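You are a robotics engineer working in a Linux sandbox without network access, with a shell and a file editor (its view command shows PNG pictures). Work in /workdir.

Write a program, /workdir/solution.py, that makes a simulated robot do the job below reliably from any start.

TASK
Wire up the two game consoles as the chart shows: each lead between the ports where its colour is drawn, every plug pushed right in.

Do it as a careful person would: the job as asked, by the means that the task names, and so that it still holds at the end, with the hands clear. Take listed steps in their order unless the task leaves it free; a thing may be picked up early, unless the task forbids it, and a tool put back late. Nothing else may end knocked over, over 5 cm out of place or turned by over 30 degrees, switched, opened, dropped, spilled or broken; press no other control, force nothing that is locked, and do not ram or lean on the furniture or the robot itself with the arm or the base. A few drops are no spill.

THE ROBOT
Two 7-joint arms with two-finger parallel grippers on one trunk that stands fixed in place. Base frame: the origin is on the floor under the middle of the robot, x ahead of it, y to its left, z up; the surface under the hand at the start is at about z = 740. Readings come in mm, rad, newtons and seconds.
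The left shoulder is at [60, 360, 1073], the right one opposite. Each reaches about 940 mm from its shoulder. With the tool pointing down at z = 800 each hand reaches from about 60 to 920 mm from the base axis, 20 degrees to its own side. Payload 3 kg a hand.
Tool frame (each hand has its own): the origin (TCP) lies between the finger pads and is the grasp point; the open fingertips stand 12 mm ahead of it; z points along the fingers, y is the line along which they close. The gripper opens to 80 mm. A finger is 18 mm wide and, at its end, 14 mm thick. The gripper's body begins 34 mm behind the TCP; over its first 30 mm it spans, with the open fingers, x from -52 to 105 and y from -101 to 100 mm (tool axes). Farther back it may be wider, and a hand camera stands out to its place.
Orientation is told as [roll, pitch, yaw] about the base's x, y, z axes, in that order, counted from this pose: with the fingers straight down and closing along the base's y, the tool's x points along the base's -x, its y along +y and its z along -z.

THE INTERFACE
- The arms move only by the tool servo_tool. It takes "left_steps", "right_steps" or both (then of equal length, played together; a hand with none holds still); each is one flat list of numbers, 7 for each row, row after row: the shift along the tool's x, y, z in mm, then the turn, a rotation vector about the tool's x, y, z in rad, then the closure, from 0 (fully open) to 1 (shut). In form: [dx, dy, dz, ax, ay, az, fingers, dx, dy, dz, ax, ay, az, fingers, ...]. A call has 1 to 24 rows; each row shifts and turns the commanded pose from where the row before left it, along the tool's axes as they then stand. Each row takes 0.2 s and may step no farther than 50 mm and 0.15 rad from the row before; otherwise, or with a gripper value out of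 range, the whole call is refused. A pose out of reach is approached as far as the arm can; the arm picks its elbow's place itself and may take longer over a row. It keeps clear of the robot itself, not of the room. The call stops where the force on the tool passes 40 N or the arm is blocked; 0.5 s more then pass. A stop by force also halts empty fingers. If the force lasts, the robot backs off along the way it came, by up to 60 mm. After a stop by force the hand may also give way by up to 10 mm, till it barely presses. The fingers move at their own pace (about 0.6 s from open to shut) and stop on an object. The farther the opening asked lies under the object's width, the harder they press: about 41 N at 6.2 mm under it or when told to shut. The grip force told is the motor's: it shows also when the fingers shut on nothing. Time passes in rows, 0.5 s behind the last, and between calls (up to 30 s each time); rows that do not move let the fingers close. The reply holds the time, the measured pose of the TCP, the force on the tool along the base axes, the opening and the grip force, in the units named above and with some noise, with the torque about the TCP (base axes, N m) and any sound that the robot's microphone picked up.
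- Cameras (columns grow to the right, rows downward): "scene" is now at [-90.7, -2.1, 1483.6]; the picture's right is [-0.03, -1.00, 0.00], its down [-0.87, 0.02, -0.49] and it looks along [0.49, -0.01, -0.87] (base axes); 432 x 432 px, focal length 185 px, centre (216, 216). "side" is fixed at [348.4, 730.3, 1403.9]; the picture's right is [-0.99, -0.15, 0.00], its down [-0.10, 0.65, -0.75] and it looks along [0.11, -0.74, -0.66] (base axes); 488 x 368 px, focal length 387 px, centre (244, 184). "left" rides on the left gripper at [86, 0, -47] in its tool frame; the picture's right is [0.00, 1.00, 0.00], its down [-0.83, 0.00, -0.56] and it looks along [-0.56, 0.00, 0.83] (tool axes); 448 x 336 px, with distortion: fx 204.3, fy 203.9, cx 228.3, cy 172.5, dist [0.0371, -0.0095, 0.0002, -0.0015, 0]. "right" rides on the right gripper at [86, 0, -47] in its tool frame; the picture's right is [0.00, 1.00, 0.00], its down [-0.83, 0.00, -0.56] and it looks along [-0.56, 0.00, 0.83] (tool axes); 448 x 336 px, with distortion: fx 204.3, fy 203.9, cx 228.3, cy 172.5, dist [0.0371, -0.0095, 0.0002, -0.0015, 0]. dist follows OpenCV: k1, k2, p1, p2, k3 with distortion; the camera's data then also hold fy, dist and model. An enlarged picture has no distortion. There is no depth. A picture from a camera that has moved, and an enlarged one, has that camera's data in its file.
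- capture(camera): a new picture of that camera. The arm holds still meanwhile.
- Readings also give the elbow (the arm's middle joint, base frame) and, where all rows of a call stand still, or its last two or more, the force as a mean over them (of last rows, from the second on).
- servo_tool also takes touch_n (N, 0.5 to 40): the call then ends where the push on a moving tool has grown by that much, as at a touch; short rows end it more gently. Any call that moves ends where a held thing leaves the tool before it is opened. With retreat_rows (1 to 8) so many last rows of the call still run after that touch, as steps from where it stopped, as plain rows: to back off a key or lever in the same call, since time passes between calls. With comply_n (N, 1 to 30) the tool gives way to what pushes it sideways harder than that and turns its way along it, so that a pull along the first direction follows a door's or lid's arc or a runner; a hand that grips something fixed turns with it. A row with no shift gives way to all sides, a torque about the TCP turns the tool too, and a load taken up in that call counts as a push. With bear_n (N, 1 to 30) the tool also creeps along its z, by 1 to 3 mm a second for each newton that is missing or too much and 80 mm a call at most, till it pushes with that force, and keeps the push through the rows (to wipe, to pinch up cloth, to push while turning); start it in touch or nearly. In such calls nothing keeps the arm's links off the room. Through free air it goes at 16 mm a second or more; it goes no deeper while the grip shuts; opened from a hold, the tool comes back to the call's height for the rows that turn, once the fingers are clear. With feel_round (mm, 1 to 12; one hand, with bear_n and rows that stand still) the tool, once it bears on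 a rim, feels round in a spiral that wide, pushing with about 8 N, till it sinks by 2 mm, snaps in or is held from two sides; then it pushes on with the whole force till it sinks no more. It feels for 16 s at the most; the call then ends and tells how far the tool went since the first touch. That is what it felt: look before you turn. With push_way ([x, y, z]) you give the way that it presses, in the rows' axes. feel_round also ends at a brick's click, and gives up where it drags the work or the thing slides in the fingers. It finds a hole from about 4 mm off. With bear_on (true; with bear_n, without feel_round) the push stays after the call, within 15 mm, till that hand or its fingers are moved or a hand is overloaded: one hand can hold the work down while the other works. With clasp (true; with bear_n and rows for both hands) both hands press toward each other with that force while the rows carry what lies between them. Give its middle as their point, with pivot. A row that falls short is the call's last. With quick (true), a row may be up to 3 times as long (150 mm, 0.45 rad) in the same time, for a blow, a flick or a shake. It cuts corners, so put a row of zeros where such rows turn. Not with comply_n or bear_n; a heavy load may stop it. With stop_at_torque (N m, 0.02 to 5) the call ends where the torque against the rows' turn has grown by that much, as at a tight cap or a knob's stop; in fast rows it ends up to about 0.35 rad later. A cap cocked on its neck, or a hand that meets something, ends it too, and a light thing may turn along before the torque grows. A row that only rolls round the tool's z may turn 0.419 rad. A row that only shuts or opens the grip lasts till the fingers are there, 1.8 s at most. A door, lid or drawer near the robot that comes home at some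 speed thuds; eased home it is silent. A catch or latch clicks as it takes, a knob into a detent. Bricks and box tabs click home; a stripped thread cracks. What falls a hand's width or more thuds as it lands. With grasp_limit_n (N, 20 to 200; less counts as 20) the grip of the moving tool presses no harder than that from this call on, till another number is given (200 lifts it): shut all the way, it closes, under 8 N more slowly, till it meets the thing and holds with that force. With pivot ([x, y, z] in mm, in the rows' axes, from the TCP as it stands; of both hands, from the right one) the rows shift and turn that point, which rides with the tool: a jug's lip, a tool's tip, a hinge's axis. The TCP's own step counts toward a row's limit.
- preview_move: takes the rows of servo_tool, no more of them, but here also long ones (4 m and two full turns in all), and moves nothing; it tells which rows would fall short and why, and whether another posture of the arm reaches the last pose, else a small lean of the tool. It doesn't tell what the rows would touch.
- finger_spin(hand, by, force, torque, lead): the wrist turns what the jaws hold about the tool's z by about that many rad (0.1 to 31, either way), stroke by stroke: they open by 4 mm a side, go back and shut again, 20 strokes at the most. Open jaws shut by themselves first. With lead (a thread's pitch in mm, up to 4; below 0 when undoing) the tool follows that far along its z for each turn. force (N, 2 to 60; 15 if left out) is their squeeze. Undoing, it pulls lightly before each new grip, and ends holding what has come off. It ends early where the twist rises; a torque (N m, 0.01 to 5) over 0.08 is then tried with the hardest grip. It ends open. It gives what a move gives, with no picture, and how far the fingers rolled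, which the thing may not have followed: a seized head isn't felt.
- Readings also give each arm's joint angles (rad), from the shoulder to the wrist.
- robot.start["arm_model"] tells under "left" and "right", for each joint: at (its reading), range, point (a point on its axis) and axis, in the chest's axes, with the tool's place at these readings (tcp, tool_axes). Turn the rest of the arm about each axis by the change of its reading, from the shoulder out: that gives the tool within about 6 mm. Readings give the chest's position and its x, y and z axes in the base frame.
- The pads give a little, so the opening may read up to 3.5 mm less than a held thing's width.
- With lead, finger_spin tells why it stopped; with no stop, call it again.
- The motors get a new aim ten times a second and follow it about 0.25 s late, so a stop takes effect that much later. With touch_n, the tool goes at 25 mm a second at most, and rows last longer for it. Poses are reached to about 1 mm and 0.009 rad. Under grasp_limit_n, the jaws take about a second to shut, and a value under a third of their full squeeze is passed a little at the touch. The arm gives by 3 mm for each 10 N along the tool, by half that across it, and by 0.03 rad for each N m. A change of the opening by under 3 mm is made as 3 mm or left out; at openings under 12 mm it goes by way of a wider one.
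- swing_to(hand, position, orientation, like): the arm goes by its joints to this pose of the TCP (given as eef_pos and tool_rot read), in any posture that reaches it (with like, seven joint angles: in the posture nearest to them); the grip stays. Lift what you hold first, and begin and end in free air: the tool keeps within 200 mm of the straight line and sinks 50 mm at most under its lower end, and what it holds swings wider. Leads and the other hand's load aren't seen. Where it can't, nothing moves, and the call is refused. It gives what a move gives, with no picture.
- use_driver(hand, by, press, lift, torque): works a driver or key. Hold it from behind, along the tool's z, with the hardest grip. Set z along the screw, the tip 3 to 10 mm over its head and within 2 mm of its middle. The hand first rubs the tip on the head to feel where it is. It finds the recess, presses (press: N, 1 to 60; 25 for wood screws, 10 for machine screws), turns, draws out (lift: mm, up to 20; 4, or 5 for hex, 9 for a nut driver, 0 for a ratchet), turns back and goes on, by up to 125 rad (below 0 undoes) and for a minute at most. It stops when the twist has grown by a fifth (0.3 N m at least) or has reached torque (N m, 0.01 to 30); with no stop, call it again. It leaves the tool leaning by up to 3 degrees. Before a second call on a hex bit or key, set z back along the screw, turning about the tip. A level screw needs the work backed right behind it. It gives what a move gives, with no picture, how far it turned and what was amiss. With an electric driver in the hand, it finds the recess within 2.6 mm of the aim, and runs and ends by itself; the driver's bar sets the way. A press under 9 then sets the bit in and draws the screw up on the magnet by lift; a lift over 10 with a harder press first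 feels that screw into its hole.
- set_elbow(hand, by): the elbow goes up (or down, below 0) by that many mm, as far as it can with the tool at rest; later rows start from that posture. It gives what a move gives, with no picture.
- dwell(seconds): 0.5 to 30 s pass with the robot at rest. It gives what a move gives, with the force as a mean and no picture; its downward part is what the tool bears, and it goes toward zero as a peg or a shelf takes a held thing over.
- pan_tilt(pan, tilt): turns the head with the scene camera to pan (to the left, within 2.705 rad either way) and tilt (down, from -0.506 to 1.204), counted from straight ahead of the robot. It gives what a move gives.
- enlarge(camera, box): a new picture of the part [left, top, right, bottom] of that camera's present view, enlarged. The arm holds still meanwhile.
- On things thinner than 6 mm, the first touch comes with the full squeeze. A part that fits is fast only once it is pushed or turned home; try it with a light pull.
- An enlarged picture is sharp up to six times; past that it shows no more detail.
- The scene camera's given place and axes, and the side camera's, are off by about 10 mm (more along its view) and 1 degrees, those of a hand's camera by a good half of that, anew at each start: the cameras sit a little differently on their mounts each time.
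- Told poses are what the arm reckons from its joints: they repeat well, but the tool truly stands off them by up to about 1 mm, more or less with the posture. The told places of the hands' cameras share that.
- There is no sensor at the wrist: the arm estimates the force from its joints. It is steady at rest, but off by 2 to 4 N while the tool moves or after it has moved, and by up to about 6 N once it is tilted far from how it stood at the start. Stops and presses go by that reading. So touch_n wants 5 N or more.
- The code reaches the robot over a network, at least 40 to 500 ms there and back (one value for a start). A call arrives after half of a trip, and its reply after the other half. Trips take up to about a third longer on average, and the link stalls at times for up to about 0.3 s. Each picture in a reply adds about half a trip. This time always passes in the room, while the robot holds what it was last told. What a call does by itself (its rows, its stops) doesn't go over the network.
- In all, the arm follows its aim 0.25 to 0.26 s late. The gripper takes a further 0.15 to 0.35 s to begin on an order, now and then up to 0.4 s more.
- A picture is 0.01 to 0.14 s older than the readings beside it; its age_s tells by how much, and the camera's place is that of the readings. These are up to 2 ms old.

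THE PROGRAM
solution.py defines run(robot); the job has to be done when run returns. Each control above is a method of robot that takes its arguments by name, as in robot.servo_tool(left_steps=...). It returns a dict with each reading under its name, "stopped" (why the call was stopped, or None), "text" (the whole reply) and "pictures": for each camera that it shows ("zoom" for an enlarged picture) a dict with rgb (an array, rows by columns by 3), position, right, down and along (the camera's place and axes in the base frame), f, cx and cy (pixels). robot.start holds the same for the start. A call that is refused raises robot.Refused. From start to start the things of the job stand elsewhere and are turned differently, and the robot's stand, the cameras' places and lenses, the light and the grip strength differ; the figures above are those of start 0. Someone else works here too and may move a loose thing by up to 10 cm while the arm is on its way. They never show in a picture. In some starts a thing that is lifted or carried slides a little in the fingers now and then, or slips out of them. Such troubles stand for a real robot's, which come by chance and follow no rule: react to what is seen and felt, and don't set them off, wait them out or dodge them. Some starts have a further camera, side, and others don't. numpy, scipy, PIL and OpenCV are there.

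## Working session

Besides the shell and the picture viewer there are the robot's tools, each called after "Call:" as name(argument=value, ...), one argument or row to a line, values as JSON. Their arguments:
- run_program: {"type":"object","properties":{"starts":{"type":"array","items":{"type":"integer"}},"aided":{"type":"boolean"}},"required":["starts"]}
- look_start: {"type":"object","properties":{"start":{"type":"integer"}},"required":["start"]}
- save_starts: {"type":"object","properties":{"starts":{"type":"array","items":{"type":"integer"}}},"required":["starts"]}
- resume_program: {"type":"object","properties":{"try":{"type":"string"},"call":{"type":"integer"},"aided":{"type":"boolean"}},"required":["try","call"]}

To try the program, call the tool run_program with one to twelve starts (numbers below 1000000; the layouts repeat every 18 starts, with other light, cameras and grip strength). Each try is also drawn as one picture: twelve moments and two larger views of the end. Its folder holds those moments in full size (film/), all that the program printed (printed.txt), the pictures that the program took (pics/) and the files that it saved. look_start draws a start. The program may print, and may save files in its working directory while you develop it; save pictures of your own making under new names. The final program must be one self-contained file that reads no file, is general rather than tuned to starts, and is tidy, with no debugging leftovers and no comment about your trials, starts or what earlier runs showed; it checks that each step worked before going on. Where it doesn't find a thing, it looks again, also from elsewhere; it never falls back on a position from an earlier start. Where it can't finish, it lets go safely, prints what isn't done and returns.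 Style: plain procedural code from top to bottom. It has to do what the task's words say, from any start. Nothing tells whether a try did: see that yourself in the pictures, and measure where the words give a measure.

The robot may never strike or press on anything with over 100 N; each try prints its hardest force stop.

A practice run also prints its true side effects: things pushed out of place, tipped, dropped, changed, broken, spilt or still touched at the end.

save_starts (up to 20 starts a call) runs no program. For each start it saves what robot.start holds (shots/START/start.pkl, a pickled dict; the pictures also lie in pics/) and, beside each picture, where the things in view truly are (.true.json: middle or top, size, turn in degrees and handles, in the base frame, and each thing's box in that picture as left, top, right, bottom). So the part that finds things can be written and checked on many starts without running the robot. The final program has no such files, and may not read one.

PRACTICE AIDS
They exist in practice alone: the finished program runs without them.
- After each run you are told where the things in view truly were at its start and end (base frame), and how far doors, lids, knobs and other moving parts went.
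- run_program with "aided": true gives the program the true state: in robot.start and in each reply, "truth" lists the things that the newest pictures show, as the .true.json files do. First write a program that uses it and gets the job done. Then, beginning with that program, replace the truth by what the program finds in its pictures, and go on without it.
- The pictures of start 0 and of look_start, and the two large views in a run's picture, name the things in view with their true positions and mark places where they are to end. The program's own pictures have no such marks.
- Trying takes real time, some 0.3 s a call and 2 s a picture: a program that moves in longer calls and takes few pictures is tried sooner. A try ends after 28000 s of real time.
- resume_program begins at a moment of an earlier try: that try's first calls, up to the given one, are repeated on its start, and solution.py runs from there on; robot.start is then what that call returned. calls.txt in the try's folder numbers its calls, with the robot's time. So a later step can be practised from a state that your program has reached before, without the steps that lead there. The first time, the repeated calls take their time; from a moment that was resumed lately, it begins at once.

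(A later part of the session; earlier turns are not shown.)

```bash
cd /workdir && sed -n 420,830p solution.py
```

```text
    row, column = np.unravel_index(score.argmax(), score.shape)
    if score.max() < 0.5:
        raise Trouble("the video switch was not found")
    return xs[row + 10], ys[column + 62]


def lay_out(x, y):
    """The devices at their rough places beside the switch, and all their ports from left to right."""
    devices, ports = [], []
    for name, offset, size, sockets in DEVICES:
        device = {"name": name, "size": np.array(size, float), "pose": frame(x, y + offset, TABLE), "ports": []}
        for label, beside in sockets:
            device["ports"].append({"name": f"{name} {label}", "device": device, "beside": beside,
                                    "kind": {"AUDIO": "jack", "LINK": "link"}.get(label, "video"),
                                    "plugged": False, "home": False, "pressed": 0,
                                    "by boot": False, "false spots": []})
        devices.append(device)
        ports += device["ports"]
    return devices, ports


def port_pose(port):
    return port["device"]["pose"] @ frame(0, port["beside"], PORT_HEIGHT)


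def socket_outline(kind):
    wide, high = SOCKETS[kind]
    if kind == "jack":
        angles = np.linspace(0, 2 * np.pi, 24, endpoint=False)
        outward = np.c_[0 * angles, np.cos(angles), np.sin(angles)]
        points = wide * outward
    else:
        points = np.vstack([grid([0], np.linspace(-0.8, 0.8, 8) * wide, [-high, high]),
                            grid([0], [-wide, wide], np.linspace(-0.55, 0.55, 6) * high)])
        outward = np.sign(points) * (abs(points) == [1, wide, high])
    return points, np.cross([1, 0, 0], outward), outward


def find_front(view, device):
    """Put a device's front on the dark line along its foot."""
    changes = grid(span(45, 1), [0], [0], [0], [0], span(0.4, 0.01))
    plugs = [port["beside"] for port in device["ports"] if port["plugged"]]
    points = grid([0], np.linspace(-1, 1, 60) * (0.42 if plugs else 0.3) * device["size"][1], [0])
    eye = place(inv(device["pose"]), view["pose"][:3, 3])
    for beside in plugs:
        points = points[abs(points[:, 1] + (eye[1] - points[:, 1]) * PORT_HEIGHT / eye[2] - beside) > 13]
    outline = points, 0 * points + [0, 1, 0], 0 * points + [-1, 0, 0]
    score = np.clip(contrasts(view, view["light"], device["pose"], outline, changes, 1.2), 0, 0.5).mean(1)
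    pose, share = fit_outline(view, view["light"], device["pose"], changes[score.argmax()], lambda _: outline,
                              [30, 0, 0, 0, 0, 0.3], (1.5, 1), 0.1)
    pose = pose @ frame(-UNDERCUT)
    if score.max() < 0.2 or share < 0.5:
        raise Trouble(f"the front of the {device['name']} was not found")
    return pose


def find_ports(view, front, ports, reach, least_score):
    """Shift a device's front till the outlines of its empty ports lie on dark holes in light rims."""
    changes = grid([0], span(reach, 0.5), span(4.8, 0.4), [0], [0], [0])
    score = 0
    for port in ports:
        points, along, outward = socket_outline(port["kind"])
        rise = contrasts(view, view["light"], front @ frame(0, port["beside"], PORT_HEIGHT),
                         (points - 0.4 * outward, along, outward), changes, 0.8)
        score += np.clip(rise, -0.3, 0.3).mean(1) / len(ports)
    _, beside, above = changes[score.argmax(), :3]
    rival = score[abs(changes[:, 1] - beside) > 12].max(initial=0)
    if score.max() < max(least_score, 1.15 * rival):
        raise Trouble(f"the {ports[0]['name']} port was not found")
    sight = place(inv(front), view["pose"][:3, 3]) - [0, beside, PORT_HEIGHT]
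    return front @ frame(*(np.array([0, beside, above]) - sight * above / sight[2]))


def lettering(view, front, device, changes):
    """For each small change of a device's front, the pattern seen where the names of its ports stand."""
    fields = [grid([0], port["beside"] + span(21, 1), np.arange(45, 60)) for port in device["ports"]]
    names = [sample_moved(view, view["light"], front, field, changes) for field in fields]
    return unit(np.hstack([name - name.mean(1, keepdims=True) for name in names]))


def follow_lettering(view, front, device, reach):
    """Shift a device's front till its lettering is seen as it was before any plug hid a port."""
    for changes in (grid(np.arange(-9, 5, 1.5), span(reach, 1), [0], [0], [0], span(0.04, 0.02)),
                    grid(span(1.5, 0.25), span(1, 0.25), [0], [0], [0], span(0.015, 0.005))):
        likeness = lettering(view, front, device, changes) @ device["lettering"]
        front = front @ frame(*changes[(likeness - abs(changes[:, 5])).argmax()])
    if likeness.max() < 0.6:
        raise Trouble(f"the lettering of the {device['name']} was not found")
    return front


def fit_port(view, port):
    """A port's pose, from close by."""
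    pose, outline = port_pose(port), socket_outline(port["kind"])
    changes = grid([0], span(5, 0.25), span(4, 0.25), [0], [0], [0])
    score = np.clip(contrasts(view, view["light"], pose, outline, changes, 0.35), -0.3, 0.5).mean(1)
    pose, share = fit_outline(view, view["light"], pose, changes[score.argmax()], lambda _: outline,
                              [0, 3, 3, 0, 0, 0], (0.4, 0.3), 0.08)
    if share < 0.6:
        raise Trouble(f"the {port['name']} port is not where it was")
    return pose


def read_chart(view, x, y):
    """The colours drawn at the ten ports, from left to right."""
    ys, zs = np.arange(y + 560, y - 260, -1.0), np.arange(1150, 850, -1.0)
    pixels = project(view, grid([x + 300], ys, zs))
    rgb = (sample(view["rgb"], pixels) * in_view(view, pixels)[:, None]).reshape(len(ys), len(zs), 3)
    legs = []
    for colour in (colour for colour in LEADS if colour != "white"):
        mask = (colour_share(rgb, colour) > 0.6).astype(np.uint8)
        mask = cv2.morphologyEx(mask, cv2.MORPH_OPEN, np.ones((5, 18), np.uint8))
        count, labels, stats, _ = cv2.connectedComponentsWithStats(mask)
        if count < 3:
            raise Trouble(f"the chart's {colour} lead was not made out")
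        for label in 1 + np.argsort(-stats[1:, cv2.CC_STAT_AREA])[:2]:
            across, down = np.nonzero(labels == label)
            legs.append((across[down < down.min() + 20].mean(), colour))
    legs.sort()
    places = [across for across, _ in legs]
    misfit, slots = min((np.polyfit(CHART_SLOTS[list(slots)], places, 2, full=True)[1][0], slots)
                        for slots in itertools.combinations(range(10), 8))
    colours = ["white"] * 10
    for slot, (_, colour) in zip(slots, legs):
        colours[slot] = colour
    if misfit > 60:
        raise Trouble("the chart was not made out")
    return colours


# ---------------------------------------------------------------- plugs

def plug_body(colour):
    """Points on a plug's body whose hull is its shape."""
    kind, size, _ = LEADS[colour]
    length, width, thickness = np.array(size) - 0.2
    angles = np.linspace(0, 2 * np.pi, 48, endpoint=False)
    if kind == "jack":
        return np.vstack([np.c_[0 * angles + x, width / 2 * np.cos(angles), width / 2 * np.sin(angles)]
                          for x in (-0.3, 0.3 - length)])
    radius = 2.0
    ball = radius * unit(grid(*[np.arange(-2.5, 3)] * 3))
    ball = np.vstack([ball, radius * unit(grid(*[[-1, 0, 1]] * 3))])
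    corners = grid([-radius, radius - length], [radius - width / 2, width / 2 - radius],
                   [radius - thickness / 2, thickness / 2 - radius])
    return (corners[:, None] + ball).reshape(-1, 3)


def plug_outline(view, colour, pose, hand=None):
    """The outline of a plug's body as the camera sees it, less what its cord and a hand's pads hide."""
    body, local = plug_body(colour), seen_from(view, pose)
    length = LEADS[colour][1][0]
    pixels = project(local, body).astype(np.float32)
    hull = cv2.convexHull(pixels, returnPoints=False).ravel()
    hull = np.r_[hull, hull[0]]
    way = np.r_[0, np.cumsum(norm(np.diff(pixels[hull], axis=0), axis=1))]
    marks = (np.arange(100) + 0.5) * way[-1] / 100
    points = np.transpose([np.interp(marks, way, body[hull, axis]) for axis in range(3)])
    along = unit(np.diff(body[hull], axis=0)[np.searchsorted(way, marks) - 1])
    outward = unit(np.cross(along, points - local["pose"][:3, 3]))
    outward *= np.sign(((points - [-length / 2, 0, 0]) * outward).sum(1, keepdims=True))
    shown = (points[:, 0] > 4 - length) | (abs(points[:, 1]) > 4.2) | (points[:, 2] > 3)
    if hand is not None:
        x, y, z = place(inv(hand) @ pose, points).T
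        shown &= (abs(x) > 9.7) | (z > 12.7) | (abs(y) < LEADS[colour][1][1] / 2 - 1)
    return points[shown], along[shown], outward[shown]


def plug_contrast(view, colour, on_table):
    """An image that rises from a plug of this colour to what is round it."""
    rgb = view["rgb"]
    if colour == "white":
        return -1.2 * view["light"] if on_table else 1.5 * np.log(rgb + 10)
    wanted = np.array(LEADS[colour][2], np.float32)
    strength = rgb @ unit(wanted - wanted.mean())
    return -strength / max(np.percentile(strength, 99), 20).astype(np.float32)


def fit_plug(view, colour, pose, changes, slack, hand=None):
    """Search round a guessed pose for a plug, fit it, and tell how well its outline is borne out."""
    image = plug_contrast(view, colour, pose[2, 3] < TABLE + 10)
    outline = plug_outline(view, colour, pose, hand)
    score = np.clip(contrasts(view, image, pose, outline, changes, 0.7), 0, 0.2).mean(1)
    score -= 0.008 * norm(changes / np.maximum(slack, 1e-9), axis=1)
    return fit_outline(view, image, pose, changes[score.argmax()],
                       lambda pose: plug_outline(view, colour, pose, hand), slack, (1.2, 0.7, 0.4), 0.04)


def lies_there(view, colour, pose):
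    """Whether a plug lies at a pose: its body has its colour, or if it is white, its rear stands out."""
    length, width, _ = LEADS[colour][1]
    body = grid(np.linspace(3 - length, -3, 12), span(width / 2 - 1, 1), [2])
    rgb = sample(view["rgb"], project(view, place(pose, body)))
    if colour != "white":
        return colour_share(rgb, colour).mean() > 0.65
    outline = plug_outline(view, colour, pose)
    rise = contrasts(view, -view["light"], pose, outline, np.zeros((1, 6)), 1.0)[0, outline[0][:, 0] < -20]
    return np.percentile(rise, 30) > 0.12 and np.ptp(rgb.mean(0)) < 0.25 * rgb.mean()


def fit_held(view, colour, hand, held):
    """A plug's pose in the fingers, where it may have slid, and how well it is borne out."""
    near = grid(span(4, 1), span(0.5, 0.5), span(3, 0.5), [0], span(0.12, 0.06), [0])
    far = grid(span(15, 1), [0], span(6, 0.75), [0], span(0.32, 0.08), [0])
    slack = [2, 0.7, 2, 0, 0.05, 0.02]
    plug, share = fit_plug(view, colour, hand @ held, near, slack, hand)
    slid, _ = fit_plug(view, colour, hand @ held, far, [4, 0.7, 3, 0, 0.1, 0.02], hand)
    slid, slid_share = fit_plug(view, colour, slid, near, slack, hand)
    return (inv(hand) @ slid, slid_share) if slid_share > share + 0.06 else (inv(hand) @ plug, share)


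def table_map(view, pose, xs, ys):
    """What a view shows of a grid in a level plane, and which of its points it shows."""
    pixels = project(view, place(pose, grid(xs, ys, [0]))).reshape(len(xs), len(ys), 2)
    return sample(view["rgb"], pixels), in_view(view, pixels)


def clutter(rgb):
    """Where plugs or cords lie in a map of the table with one point to the millimetre."""
    rgb = cv2.blur(rgb, (2, 2))
    level = rgb.min(2)
    white = level > 1.09 * cv2.morphologyEx(level, cv2.MORPH_OPEN, np.ones((9, 9), np.uint8))
    return white | np.any([colour_share(rgb, colour) > 0.5 for colour in LEADS if colour != "white"], axis=0)


def cords_beside(view, plug, colour):
    """Points of the cords that lie beside a plug."""
    xs, ys = np.arange(-52.0, 8), span(40, 1)
    level = frame(*plug[:2, 3], TABLE + 3, yaw=heading(plug))
    rgb, shown = table_map(view, level, xs, ys)
    found = clutter(rgb) & shown & (abs(ys) > LEADS[colour][1][1] / 2 + 2.5)
    return place(level, grid(xs, ys, [0])[found.ravel()])


def free_spot(view, port, devices):
    """A pose on the table before a port where a plug can be laid down and taken again."""
    xs, ys = np.arange(-230.0, 0), span(130, 1)
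    level = port_pose(port) @ frame(z=3 - PORT_HEIGHT)
    rgb, shown = table_map(view, level, xs, ys)
    points = grid(xs, ys, [0])
    taken = clutter(rgb) | ~shown | (distances(place(level, points), devices) < 15).reshape(shown.shape)
    crowding = cv2.blur(taken.astype(np.float32), (71, 65)).ravel()
    x, y, _ = points[(crowding + norm(points - [-80, 0, 0], axis=1) / 2500).argmin()]
    return level @ frame(x + 18, y, LEADS[port["colour"]][1][2] / 2 - 3)


def white_share(rgb, free):
    """How clearly each point of a map is lighter than the bare table round it, from 0 to 1."""
    grey = np.clip(0.8 * rgb.mean(2), 0, 255)
    plain = free & (np.ptp(rgb, axis=2) < 0.25 * grey)
    either_way = 255 * (np.indices(grey.shape).sum(0) % 2)  # leaves a median as it is
    table = cv2.medianBlur(np.where(plain, grey, either_way).astype(np.uint8), 51) + 1.0
    return plain * np.clip((grey / table - 1.04) / 0.08, 0, 1)


def loose_plugs(view, colour, devices):
    """Rough poses of the plugs of one colour that lie before the devices, the clearest first."""
    _, (length, width, thickness), _ = LEADS[colour]
    front = max(device["pose"][0, 3] for device in devices)
    xs, ys = np.arange(front - 400, front + 40), view["pose"][1, 3] + span(350, 1)
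    level = frame(z=TABLE + 0.7 * thickness)
    rgb, shown = table_map(view, level, xs, ys)
    points = place(level, grid(xs, ys, [0]))
    free = shown & ((distances(points, devices) > 3) & (points[:, 0] < front)).reshape(shown.shape)
    share = (free * (white_share(rgb, free) if colour == "white" else colour_share(rgb, colour))).astype(np.float32)

    yaws, scores = span(np.pi, np.pi / 24)[1:], []
    for yaw in yaws:
        x, y, _ = place(frame(yaw=-yaw), grid(span(36, 1), span(36, 1), [0])).T
        body = (abs(x) < length / 2 - 1) & (abs(y) < width / 2 - 1)
        cord = (x < -length / 2 - 3) & (x > -length / 2 - 18) & (abs(y) < 2.5)
        around = ((abs(x) < length / 2 + 11) & (abs(y) < width / 2 + 7)
                  & ((abs(y) > width / 2 + 2) | (x > length / 2 + 4) | (x < -length / 2 - 4) & (abs(y) > 6)))
        pattern = 0.8 * body / body.sum() + 0.2 * cord / cord.sum() - around / around.sum()
        scores.append(cv2.filter2D(share, -1, pattern.reshape(73, 73).astype(np.float32)))
    best, turn = np.max(scores, axis=0), np.argmax(scores, axis=0)

    eye = view["pose"][:3, 3]
    seated = [port for device in devices for port in device["ports"] if port["plugged"] and port["colour"] == colour]
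    for point in (place(port_pose(port), [-back, 0, 0]) for port in seated for back in (15, 27, 39)):
        x, y, _ = eye + (point - eye) * (level[2, 3] - eye[2]) / (point[2] - eye[2])
        cv2.circle(best, (round(y - ys[0]), round(x - xs[0])), 14, 0, -1)
    plugs = []
    while best.max() > 0.55 and len(plugs) < 4:
        row, column = np.unravel_index(best.argmax(), best.shape)
        pose = frame(xs[row], ys[column], TABLE + thickness / 2, yaw=yaws[turn[row, column]]) @ frame(length / 2)
        plugs.append({"pose": pose, "score": float(best.max())})
        for x, y, _ in place(pose, [[-length / 2, 0, 0], [-length - 8, 0, 0]]):
            cv2.circle(best, (round(y - ys[0]), round(x - xs[0])), 17, 0, -1)
    return plugs


# ---------------------------------------------------------------- keeping clear

def distances(points, devices):
    """How far each point is outside the nearest device."""
    gaps = [(abs(place(inv(device["pose"]), points) - device["size"] * [0.5, 0, 0.5]) - device["size"] / 2).max(-1)
            for device in devices]
    return np.min(gaps, axis=0)


def hand_shape(opening):
    """Points on the fingers, the hand with its fittings and the wrist, in the tool frame."""
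    parts = [grid([-9, 9], [-opening / 2 - thick, opening / 2 + thick], [z])
             for z, thick in ((12, 14), (-10, 20), (-34, 26))]
    for z in np.linspace(-34, -100, 7):
        half = np.interp(z, [-100, -68, -34], [31, 26, 15.5])
        parts.append(grid([-half, half], np.linspace(-101, 101, 21), [z]))
    parts.append(grid([-51.5, -35, 80, 105], [-21, 0, 21], np.linspace(-44.5, -100, 6)))
    radius, angle, z = grid([60, 100, 145], np.linspace(0, 2 * np.pi, 32), [-155, -215]).T
    return np.vstack(parts + [np.c_[radius * np.cos(angle), radius * np.sin(angle), z]])


def clearance(poses, opening, devices):
    shape = hand_shape(opening)
    return distances(np.vstack([place(pose, shape) for pose in poses]), devices).min()


def travel(arm, goal, devices, step=40):
    """Move to a pose, if need be by way of the open table before the devices."""
    start = tool(arm)
    wanted = min(10, clearance([start, goal], arm["opening"], devices)) - 1
    front = min(device["pose"][0, 3] for device in devices)
    for limit in (np.inf, front - 55, front - 85, front - 120):
        path = [frame(min(0, limit - pose[0, 3])) @ pose for pose in (start, goal)] + [goal]
        passed = [blend(a, b, share) for a, b in zip([start] + path, path) for share in np.linspace(0, 1, 16)]
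        if clearance(passed, arm["opening"], devices) >= wanted:
            return move(arm, *(path if limit < np.inf else [goal]), step=step)
    raise Trouble(f"the {arm['side']} hand has no clear way")


def grip_pose(plug, colour, tilt, back, twist=0.0, lift=0.0):
    """The tool pose that takes a plug with the fingertips just above what it lies on, or higher by lift."""
    x, y, z = place(plug, [-back, 0, 0])
    z += 12 * np.cos(tilt) + 9 * np.sin(tilt) + 1.6 + lift - LEADS[colour][1][2] / 2
    return hand_frame(x, y, z, tilt, heading(plug) + twist)


def room_lacking(held, port, devices):
    """How much room the hand lacks to push a plug home, even if the device slides back; and the roll for that.

    A round plug may be rolled where no other plugs are beside it.
    """
    own, opening = port["device"], LEADS[port["colour"]][1][1] + 10
    others = [device for device in devices if device is not own]
    slid = frame(max(device["pose"][0, 3] for device in devices) + 2,
                 place(own["pose"], [own["size"][0], 0, 0])[1] + port["beside"], TABLE + PORT_HEIGHT)
    options = []
    for roll in span(0.45, 0.15) if port["kind"] == "jack" and len(own["ports"]) == 1 else [0.0]:
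        poses = [pose @ frame(roll=roll) @ inv(held) for pose in (port_pose(port), slid)]
        options.append((max(0, 2 - clearance(poses[:1], opening, [own]), 3 - clearance(poses, opening, others)), roll))
    return min(options, key=lambda option: option[0] + abs(option[1]))


def lands_on_cord(pose, opening, cords):
    """Whether the fingertips would come down on a cord."""
    x, y, _ = (cords - place(pose, [0, 0, 12])).T
    along, across, _ = place(frame(yaw=-heading(pose @ FINGERS_DOWN)), np.c_[x, y, 0 * x]).T
    return np.sum((abs(along) < 11) & (abs(across) < opening / 2 + 13)) > 12


def can_come_down(pose, opening, devices):
    """Whether the hand can come straight down to a pose, clear of the devices and of the plugs in them."""
    below = grid(np.arange(-42.0, 1, 6), [-10, 0, 10], np.arange(-30.0, 7, 6))
    for port in (port for device in devices for port in device["ports"] if port["plugged"]):
        x, y, z = place(inv(pose) @ port_pose(port), below).T
        if np.any((abs(x) < 11) & (abs(y) < opening / 2 + 18) & (z < 14)):
            return False
    return clearance([pose, frame(z=HOVER) @ pose], opening, devices) >= 4


def sight_window(arm, held, colour):
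    """From what height to what height over a held plug the camera sees the front that it is sighted before."""
    lens = dict(arm["lens"], pose=inv(held) @ arm["mount"])
    heights = np.arange(-15.0, 60)
    rows = project(lens, grid([SIGHTING], [0], heights))[:, 1]
    return np.interp([project(lens, plug_body(colour))[:, 1].max(), lens["rgb"].shape[0] - 5], rows, heights)


def plan_grips(arm, plug, port, devices, cords):
    """Grips that keep clear of the devices, best first. One that doesn't suit the port serves to shift the plug."""
    colour, grips = port["colour"], []
    lacks = [room_lacking(inv(grip_pose(np.eye(4), colour, *grip)), port, devices)[0] for grip in GRIPS]
    for (tilt, back), lack in itertools.zip_longest(GRIPS + BOOT_GRIPS, lacks):
        by_boot = lack is None
        width = BOOT_WIDTH if by_boot else LEADS[colour][1][1]
        for twist, lift in grid(span(0.48, 0.12), [0, OVER_CORD]):
            pose = grip_pose(plug, colour, tilt, back, twist, lift)
            opening = width / np.cos(twist) + 18 * abs(np.tan(twist)) + 11
            shallow = lift > 0 and (by_boot or tilt > (0.15 if port["kind"] == "jack" else 0.35))
            if shallow or not can_come_down(pose, opening, devices):
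                continue
            held = inv(grip_pose(np.eye(4), colour, tilt, back, lift=lift))
            lowest, highest = sight_window(arm, held, colour)
            suits = not by_boot and lack <= min(lacks) + 1 and (highest - lowest > 8.5 or tilt == GRIPS[-1][0])
            cost = (2 * (not suits) + 3 * (lift == 0 and lands_on_cord(pose, opening, cords))
                    + 10 * (by_boot != port["by boot"]) + tilt + back / 100 + lift / 10 + 1.5 * abs(twist))
            grips.append({"pose": pose, "held": held, "width": width, "opening": opening, "suits": suits, "cost": cost})
    return sorted(grips, key=lambda grip: grip["cost"])


# ---------------------------------------------------------------- the steps of the job

def go_to_look(arm, pose, devices):
    """Bring the empty hand to a pose, if need be by way of its resting place."""
    if twisted(arm):
        park(arm)
    try:
        travel(arm, pose, devices)
    except Trouble:
        park(arm)
```

```bash
cd /workdir && sed -n 830,1230p solution.py
```

```text
        park(arm)
        travel(arm, pose, devices)


def front_view(arm, device, devices, number):
    """One of three views of a device's front."""
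    x, y = device["pose"][:2, 3]
    half = device["size"][1] / 2 + 15
    back, beside, height = ((115, 0, 160), (135, 30, 130), (140, -30, 160))[number]
    go_to_look(arm, hand_frame(x - back, y + beside, TABLE + height, 0.15), devices)
    return look(arm, grid([x - 45, x + 35], [y - half, y + half], [TABLE, TABLE + 45]))


def survey(arm, device, devices, first=0):
    """Look at a device's front and bring its pose up to date; give the view."""
    for number in range(3):
        view = front_view(arm, device, devices, (first + number) % 3)
        try:
            front = find_front(view, device)
            if any(port["plugged"] for port in device["ports"]):
                device["pose"] = follow_lettering(view, front, device, 45 if number else 14)
            else:
                device["pose"] = find_ports(view, front, device["ports"], 45, 0.15)
                device["lettering"] = lettering(view, device["pose"], device, np.zeros((1, 6)))[0]
            return view
        except Trouble as trouble:
            print(f"Looking again: {trouble}.")
    raise Trouble(f"the {device['name']} was not made out")


def shows_empty(view, port):
    try:
        find_ports(view, port["device"]["pose"], [port], 3, 0.26)
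        return True
    except Trouble:
        return False


def inspect(arm, view, port, devices):
    """Bring what is known of a port into line with what is seen; give how far a plug in it stands out.

    A plug is home if it snapped in and is seen to be in, or if it is seen flush after being pressed three times.
    """
    changes = grid(np.arange(-12, 4.0), span(4, 1), [0], [0], [0], span(0.08, 0.08))
    gaps = []
    for number in range(3 if port["plugged"] else 0):
        if number:
            view = survey(arm, port["device"], devices, number)
        plug, share = fit_plug(view, port["colour"], port_pose(port), changes, [6, 3, 0, 0, 0, 0.05])
        if share < 0.8 and shows_empty(view, port):
            port["plugged"] = port["home"] = False
            break
        if share > 0.5:
            gaps.append(-(inv(port_pose(port)) @ plug)[0, 3])
            if gaps[-1] < 2.2 or not port["home"]:
                break
    if not port["plugged"]:
        return None
    if not gaps:
        raise Trouble(f"the {port['name']} port was not made out")
    port["home"] = min(gaps) < (2.2 if port["home"] else 1.5 if port["pressed"] > 2 else -np.inf)
    return min(gaps)


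def choose_plug(arm, port, devices):
    """Look over the table; give the rough pose of the loose plug that belongs to a port, and the view."""
    x, y = port_pose(port)[:2, 3]
    to_mate = port_pose(port["mate"])[1, 3] - y
    across = (-150, np.inf) if arm["side"] == "left" else (-np.inf, 150)
    doubtful = None
    for back, beside in ((130, 0), (150, 0.4 * to_mate), (190, 0), (150, 0.8 * to_mate)):
        go_to_look(arm, hand_frame(x - back, np.clip(y + beside, *across), TABLE + 210, -0.25), devices)
        view = look(arm)
        plugs = loose_plugs(view, port["colour"], devices)
        for plug in plugs:
            plug["score"] -= 0.3 * sum(norm(plug["pose"][:2, 3] - spot) < 8 for spot in port["false spots"])
        if not plugs:
            continue
        plugs.sort(key=lambda plug: -plug["score"])
        if plugs[0]["score"] > 0.8:
            ends = [plug for plug in plugs[:1 if port["mate"]["plugged"] else 2] if plug["score"] > 0.8]
            return min((plug["pose"] for plug in ends), key=lambda pose: pose[1, 3] * to_mate), view
        if doubtful is None or plugs[0]["score"] > doubtful[0]["score"]:
            doubtful = plugs[0], view
    if doubtful is None:
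        raise Trouble(f"no loose {port['colour']} plug was found")
    return doubtful[0]["pose"], doubtful[1]


def first_in_reach(arm, grips):
    for grip in grips[:60]:
        if in_reach(arm, frame(z=HOVER) @ grip["pose"], grip["pose"]):
            return grip
    raise Trouble("the plug lies where it cannot be taken")


def check_hold(arm, width):
    if not -3 < read(arm, "gripper_width") - width < 1:
        raise Trouble("the fingers do not hold the plug")


def pick_up(arm, port, devices):
    """Take the plug for a port off the table; tell whether the grip suits the port."""
    colour = port["colour"]
    rough, view = choose_plug(arm, port, devices)
    arm["spot"] = free_spot(view, port, devices)
    grips = plan_grips(arm, rough, port, devices, np.zeros((0, 3)))
    if grips:
        make_room(arm, grips[0]["pose"])
    grip = first_in_reach(arm, grips)
    arm["opening"] = grip["opening"]
    travel(arm, frame(z=HOVER) @ grip["pose"], devices)

    view = look(arm, place(rough, grid([-46, 12], [-36, 36], [-6, 6])))
    changes = grid(span(8, 1), span(7, 1), [0], [0], [0], span(0.2, 0.05))
    plug, _ = fit_plug(view, colour, rough, changes, [5, 5, 0, 0, 0, 0.15])
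    if not lies_there(view, colour, plug):
        port["false spots"].append(rough[:2, 3])
        raise Trouble(f"the {colour} plug is not where it seemed to be")
    grip = first_in_reach(arm, plan_grips(arm, plug, port, devices, cords_beside(view, plug, colour)))

    port["by boot"] = not port["by boot"]  # should this kind of grip fail, the other comes next
    arm["opening"] = grip["opening"]
    move(arm, frame(z=HOVER) @ grip["pose"], frame(z=18) @ grip["pose"], step=15)
    feel_way(arm, grip["pose"], 2, 8)
    short = tool(arm)[2, 3] - grip["pose"][2, 3]
    if short > 4.5:
        raise Trouble(f"something is in the fingers' way at the {colour} plug")
    set_opening(arm, 0)
    check_hold(arm, grip["width"])
    port["by boot"] = False
    arm["held"] = inv(frame(z=short) @ grip["pose"]) @ grip["pose"] @ grip["held"]
    move(arm, frame(z=HOVER) @ tool(arm), step=12)
    return grip["suits"]


def release(arm):
    """Open the fingers and draw them back along themselves till they are above all plugs."""
    if arm["opening"] == 0:
        set_opening(arm, max(read(arm, "gripper_width") + 11, 23))
    arm["held"] = None
    pose = tool(arm)
    rise = TABLE + PORT_HEIGHT + 45 - pose[2, 3]
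    if rise > 0:
        move(arm, pose @ frame(z=rise / pose[2, 2]), step=15)


def let_go(arm, devices):
    """Lay what the fingers hold on a free spot, or else straight down, and lift the empty hand."""
    if arm["held"] is not None and read(arm, "gripper_width") > 3:
        try:
            travel(arm, frame(z=HOVER - 10) @ arm["spot"] @ inv(arm["held"]), devices, step=20)
        except Trouble as trouble:
            print(f"Laying the plug down where it is: {trouble}.")
        tips = place(tool(arm), grid([-9, 9], [-10, 10], [12]))[:, 2].min()
        feel_way(arm, frame(z=TABLE + 2 - tips) @ tool(arm), 3, 6)
    release(arm)


def sight(arm, port, devices):
    """Bring the plug just before its port and measure both; give the pose in which the plug is home."""
    colour, planned = port["colour"], arm["held"]
    lack, roll = room_lacking(planned, port, devices)
    lowest, highest = sight_window(arm, planned, colour)
    low = min(lowest + 8, (lowest + highest) / 2)
    before = port_pose(port) @ frame(roll=roll) @ frame(-SIGHTING, 0, -low) @ inv(planned)
    travel(arm, frame(z=low + 18) @ before, devices, step=20)
    move(arm, before, step=10)
    check_hold(arm, LEADS[colour][1][1])
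    body = place(tool(arm) @ planned, grid([-38, 4], [-14, 14], [-9, 9]))
    view = look(arm, np.vstack([body, place(port_pose(port), grid([0], [-13, 13], [-7, 8]))]))
    held, share = fit_held(view, colour, tool(arm), planned)
    slide = (inv(planned) @ held)[:3, 3]
    if share < 0.6:
        raise Trouble(f"the {colour} plug was not made out in the fingers")
    arm["held"] = held
    if (norm(slide) > 6 or norm(turn_between(planned, held)) > 0.15
            or room_lacking(held, port, devices)[0] > lack + 2.5):
        raise Trouble(f"the {colour} plug has slid in the fingers")
    return fit_port(view, port) @ frame(roll=roll)


def line_up(arm, home, tip):
    """Close in on the port, taking out what the arm falls short sideways, till the tip is about to enter."""
    way = home[:3, 0]
    move(arm, home @ frame(-tip - 9) @ inv(arm["held"]), step=5)
    rest = read(arm, "force")
    for gap in (6.5, 4.5, 3, 1.5):
        goal = home @ frame(-tip - gap) @ inv(arm["held"])
        ahead = frame(*(way * ((goal - tool(arm))[:3, 3] @ way))) @ tool(arm)
        move(arm, blend(ahead, goal, 0.6), step=5)
        if (rest - read(arm, "force")) @ way > 8:
            raise Trouble("the plug met something before its port")


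def push(arm, port, home, held):
    """Push in short strides till the plug snaps in or goes no farther, ease off and let go.

    The hand sags under the load, so it is raised to keep the plug level, and rocked if the plug sticks.
    A device that stands askew swings about its back when it is pushed, and the hand swings with it.
    """
    device, rest, way = port["device"], read(arm, "force"), home[:3, 0]
    length = device["size"][0]
    hardest = np.clip(0.8 * read(arm, "grip_force") + 2, 23, HARDEST_PUSH)
    rocking = [0.8, 0.8, -0.8, -0.8, -0.8, 0.8, 0.8, 0.8, 0.8]
    stride, rise, swing, raised = 1.5 if port["plugged"] else 4.5, 0.0, 0.0, 0.0
    aim = depth = (tool(arm) @ held - home)[:3, 3] @ way
    for _ in range(80):
        back = frame(*place(home, [depth + length, 0, 0]))
        turn = back @ frame(yaw=swing) @ inv(back)
        home, device["pose"] = turn @ home, turn @ device["pose"]
        way, aim, raised = home[:3, 0], aim + stride, raised + rise
        goal = frame(*(stride * way + [0, 0, rise])) @ turn @ tool(arm)
        ran = servo(arm, rows_between(arm, tool(arm), goal, 0.75) + still_rows(arm, 2))
        depth, aside, height = (tool(arm) @ held - home)[:3, 3] @ frame(yaw=heading(home))[:3, :3]
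        load = (rest - read(arm, "force")) @ way
        snapped = "snap" in arm["reading"]["text"]
        if snapped or not ran or not rocking or aim > 50:
            break
        if load > 11 and depth < -0.85 * TIPS[port["kind"]] and not port["plugged"]:
            move(arm, frame(*(-15 * way)) @ tool(arm), step=5)
            raise Trouble(f"the {port['colour']} plug did not enter the port")
        stride = np.clip((hardest - load) / 3, 0, 1.5)
        swing = np.clip(-aside / length, -0.02, 0.02) if abs(aside) > 1.1 and load > 8 else 0.0
        rise = rocking.pop(0) if load > hardest - 4 and not swing else np.clip(-0.6 * height, 0, 0.5) * (raised < 2)
    if ran and load > 4:
        goal = frame(*(-(0.7 if snapped else 1.0) * np.clip(aim - depth, 1, 0.4 * load) * way)) @ tool(arm)
        servo(arm, rows_between(arm, tool(arm), goal, 1) + still_rows(arm, 1))
    port["plugged"], port["home"] = True, snapped or "snap" in arm["reading"]["text"]
    device["pose"] = device["pose"] @ frame(max(depth, 0))
    release(arm)


def insert(arm, port, devices):
    """Fetch a port's plug and push it in."""
    if not pick_up(arm, port, devices):
        raise Trouble(f"the {port['colour']} plug has to be laid down and taken anew")
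    home = sight(arm, port, devices)
    line_up(arm, home, TIPS[port["kind"]])
    push(arm, port, home, arm["held"])


def press_in(arm, port, gap, devices):
    """Grip a plug that is part way in, square to its port and farther back if room is short, and push it home."""
    colour = port["colour"]
    holds = [inv(grip_pose(np.eye(4), colour, tilt, back + 3, lift=-5)) for tilt, back in GRIPS + [(0.5, 33)]]
    held = min(holds, key=lambda held: room_lacking(held, port, devices)[0])
    home = port_pose(port) @ frame(roll=room_lacking(held, port, devices)[1])
    pose = home @ frame(-gap) @ inv(held)
    arm["opening"] = LEADS[colour][1][1] + 14
    make_room(arm, pose)
    travel(arm, pose @ frame(z=-HOVER), devices)
    if feel_way(arm, pose, 3, 8) > 4:
        raise Trouble("something is in the fingers' way")
    move(arm, pose, step=5)
    set_opening(arm, 0)
    check_hold(arm, LEADS[colour][1][1])
    port["pressed"] += 1
    push(arm, port, frame(z=(tool(arm) - pose)[2, 3] + DROOP) @ home, held)


def connect(arm, port, devices):
    """One attempt to get the right plug home in a port, and a look at the outcome."""
    gap = inspect(arm, survey(arm, port["device"], devices), port, devices)
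    if port["home"]:
        return
    if port["plugged"]:
        press_in(arm, port, gap, devices)
    else:
        insert(arm, port, devices)
    inspect(arm, survey(arm, port["device"], devices), port, devices)
    if not port["home"]:
        raise Trouble(f"the plug in the {port['name']} port is not home")


# ---------------------------------------------------------------- the whole job

def arm_for(arms, y):
    """The arm on the side of y, with the other one out of its way."""
    arm, other = (arms["left"], arms["right"]) if y > 0 else (arms["right"], arms["left"])
    park(other)
    return arm


def prepare(arm):
    """Park a hand and calibrate its camera, before other backgrounds if the first won't do."""
    park(arm)
    x, y, z = tool(arm)[:3, 3]
    for back, turn in ((0, 0), (60, 0.5), (-40, -0.5)):
        try:
            move(arm, hand_frame(x - back, y, z, -back / 200, turn))
            return calibrate(arm)
        except Trouble as trouble:
            print(f"Looking again: {trouble}.")
    raise Trouble(f"the {arm['side']} camera could not be calibrated")


def locate_switch(arms):
    for side, x, y in ((1, 430, -20), (-1, 430, -60), (1, 520, 30), (-1, 360, -20)):
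        arm = arm_for(arms, side)
        try:
            move(arm, hand_frame(x, y, 1050))
            return find_switch(look(arm))
        except Trouble as trouble:
            print(f"Looking again: {trouble}.")
    raise Trouble("the video switch was not found")


def chart_colours(robot, arms, x, y, ports):
    """Read the chart with the head's camera, or else with the left hand's."""
    corners = grid([x + 300], [y - 200, y + 500], [850, 1150])
    for arm in arms.values():
        park(arm)
    for camera, pan, tilt in (("scene", 0, 0.6), ("scene", 0.2, 0.45), ("left", 0, 0.65), ("left", -0.15, 0.75)):
        try:
            if camera == "scene":
                robot.pan_tilt(pan=pan, tilt=tilt)
                scene = make_view(robot.capture(camera="scene")["pictures"]["scene"])
                view = make_view(enlarge(robot, "scene", scene, corners))
            else:
                arm = arm_for(arms, 1)
                move(arm, hand_frame(x - 80, y + 150 - 300 * pan, 1080, tilt, pan))
                view = look(arm, corners)
            colours = read_chart(view, x, y)
            if any(LEADS[colour][0] != port["kind"] for colour, port in zip(colours, ports)):
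                raise Trouble("the chart as read does not suit the ports")
            return colours
        except Trouble as trouble:
            print(f"Looking again: {trouble}.")
    raise Trouble("the chart was not made out")


def attempt(step, arm, thing, devices):
    """Run a step; if it goes wrong, say so and leave the hand empty and free."""
    try:
        step(arm, thing, devices)
    except (Trouble, arm["robot"].Refused) as trouble:
        print(f"At the {thing['name']}: {trouble}.")
        free_hand(arm, devices)


def free_hand(arm, devices):
    try:
        let_go(arm, devices)
    except (Trouble, arm["robot"].Refused) as trouble:
        print(f"While letting go: {trouble}.")


def check_device(arm, device, devices):
    view = survey(arm, device, devices)
    for port in device["ports"]:
        inspect(arm, view, port, devices)


def wire_up(arms, devices, ports):
    """Work through the leads, short ones first, then check every port and go over what is amiss."""
    for _ in range(4):
        for device in devices[::-1]:
            attempt(check_device, arm_for(arms, device["pose"][1, 3]), device, devices)
        if all(port["home"] for port in ports):
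            return
        for port in sorted(ports, key=lambda port: list(LEADS).index(port["colour"])):
            for number in range(4):
                if port["home"]:
                    break
                y = port_pose(port)[1, 3]
                arm = arm_for(arms, -y if number == 3 and abs(y) < 150 else y)
                if number > 1:
                    park(arm)
                attempt(connect, arm, port, devices)


def run(robot):
    arms = {side: new_arm(robot, side) for side in ("left", "right")}
    devices, ports = [], []
    try:
        for arm in arms.values():
            prepare(arm)
        x, y = locate_switch(arms)
        devices, ports = lay_out(x, y)
        for port, colour in zip(ports, chart_colours(robot, arms, x, y, ports)):
            port["colour"] = colour
        for port in ports:
            port["mate"] = next(other for other in ports if other is not port and other["colour"] == port["colour"])
        wire_up(arms, devices, ports)
    except (Trouble, robot.Refused) as trouble:
        print(f"Giving up: {trouble}.")
    for arm in arms.values():
        free_hand(arm, devices)
        try:
            park(arm)
        except (Trouble, robot.Refused) as trouble:
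            print(f"While parking: {trouble}.")
    undone = [port["name"] for port in ports if not port["home"]] if ports else ["all ports"]
    print("Not done: " + ", ".join(undone) if undone else "All ten plugs are home.")
```

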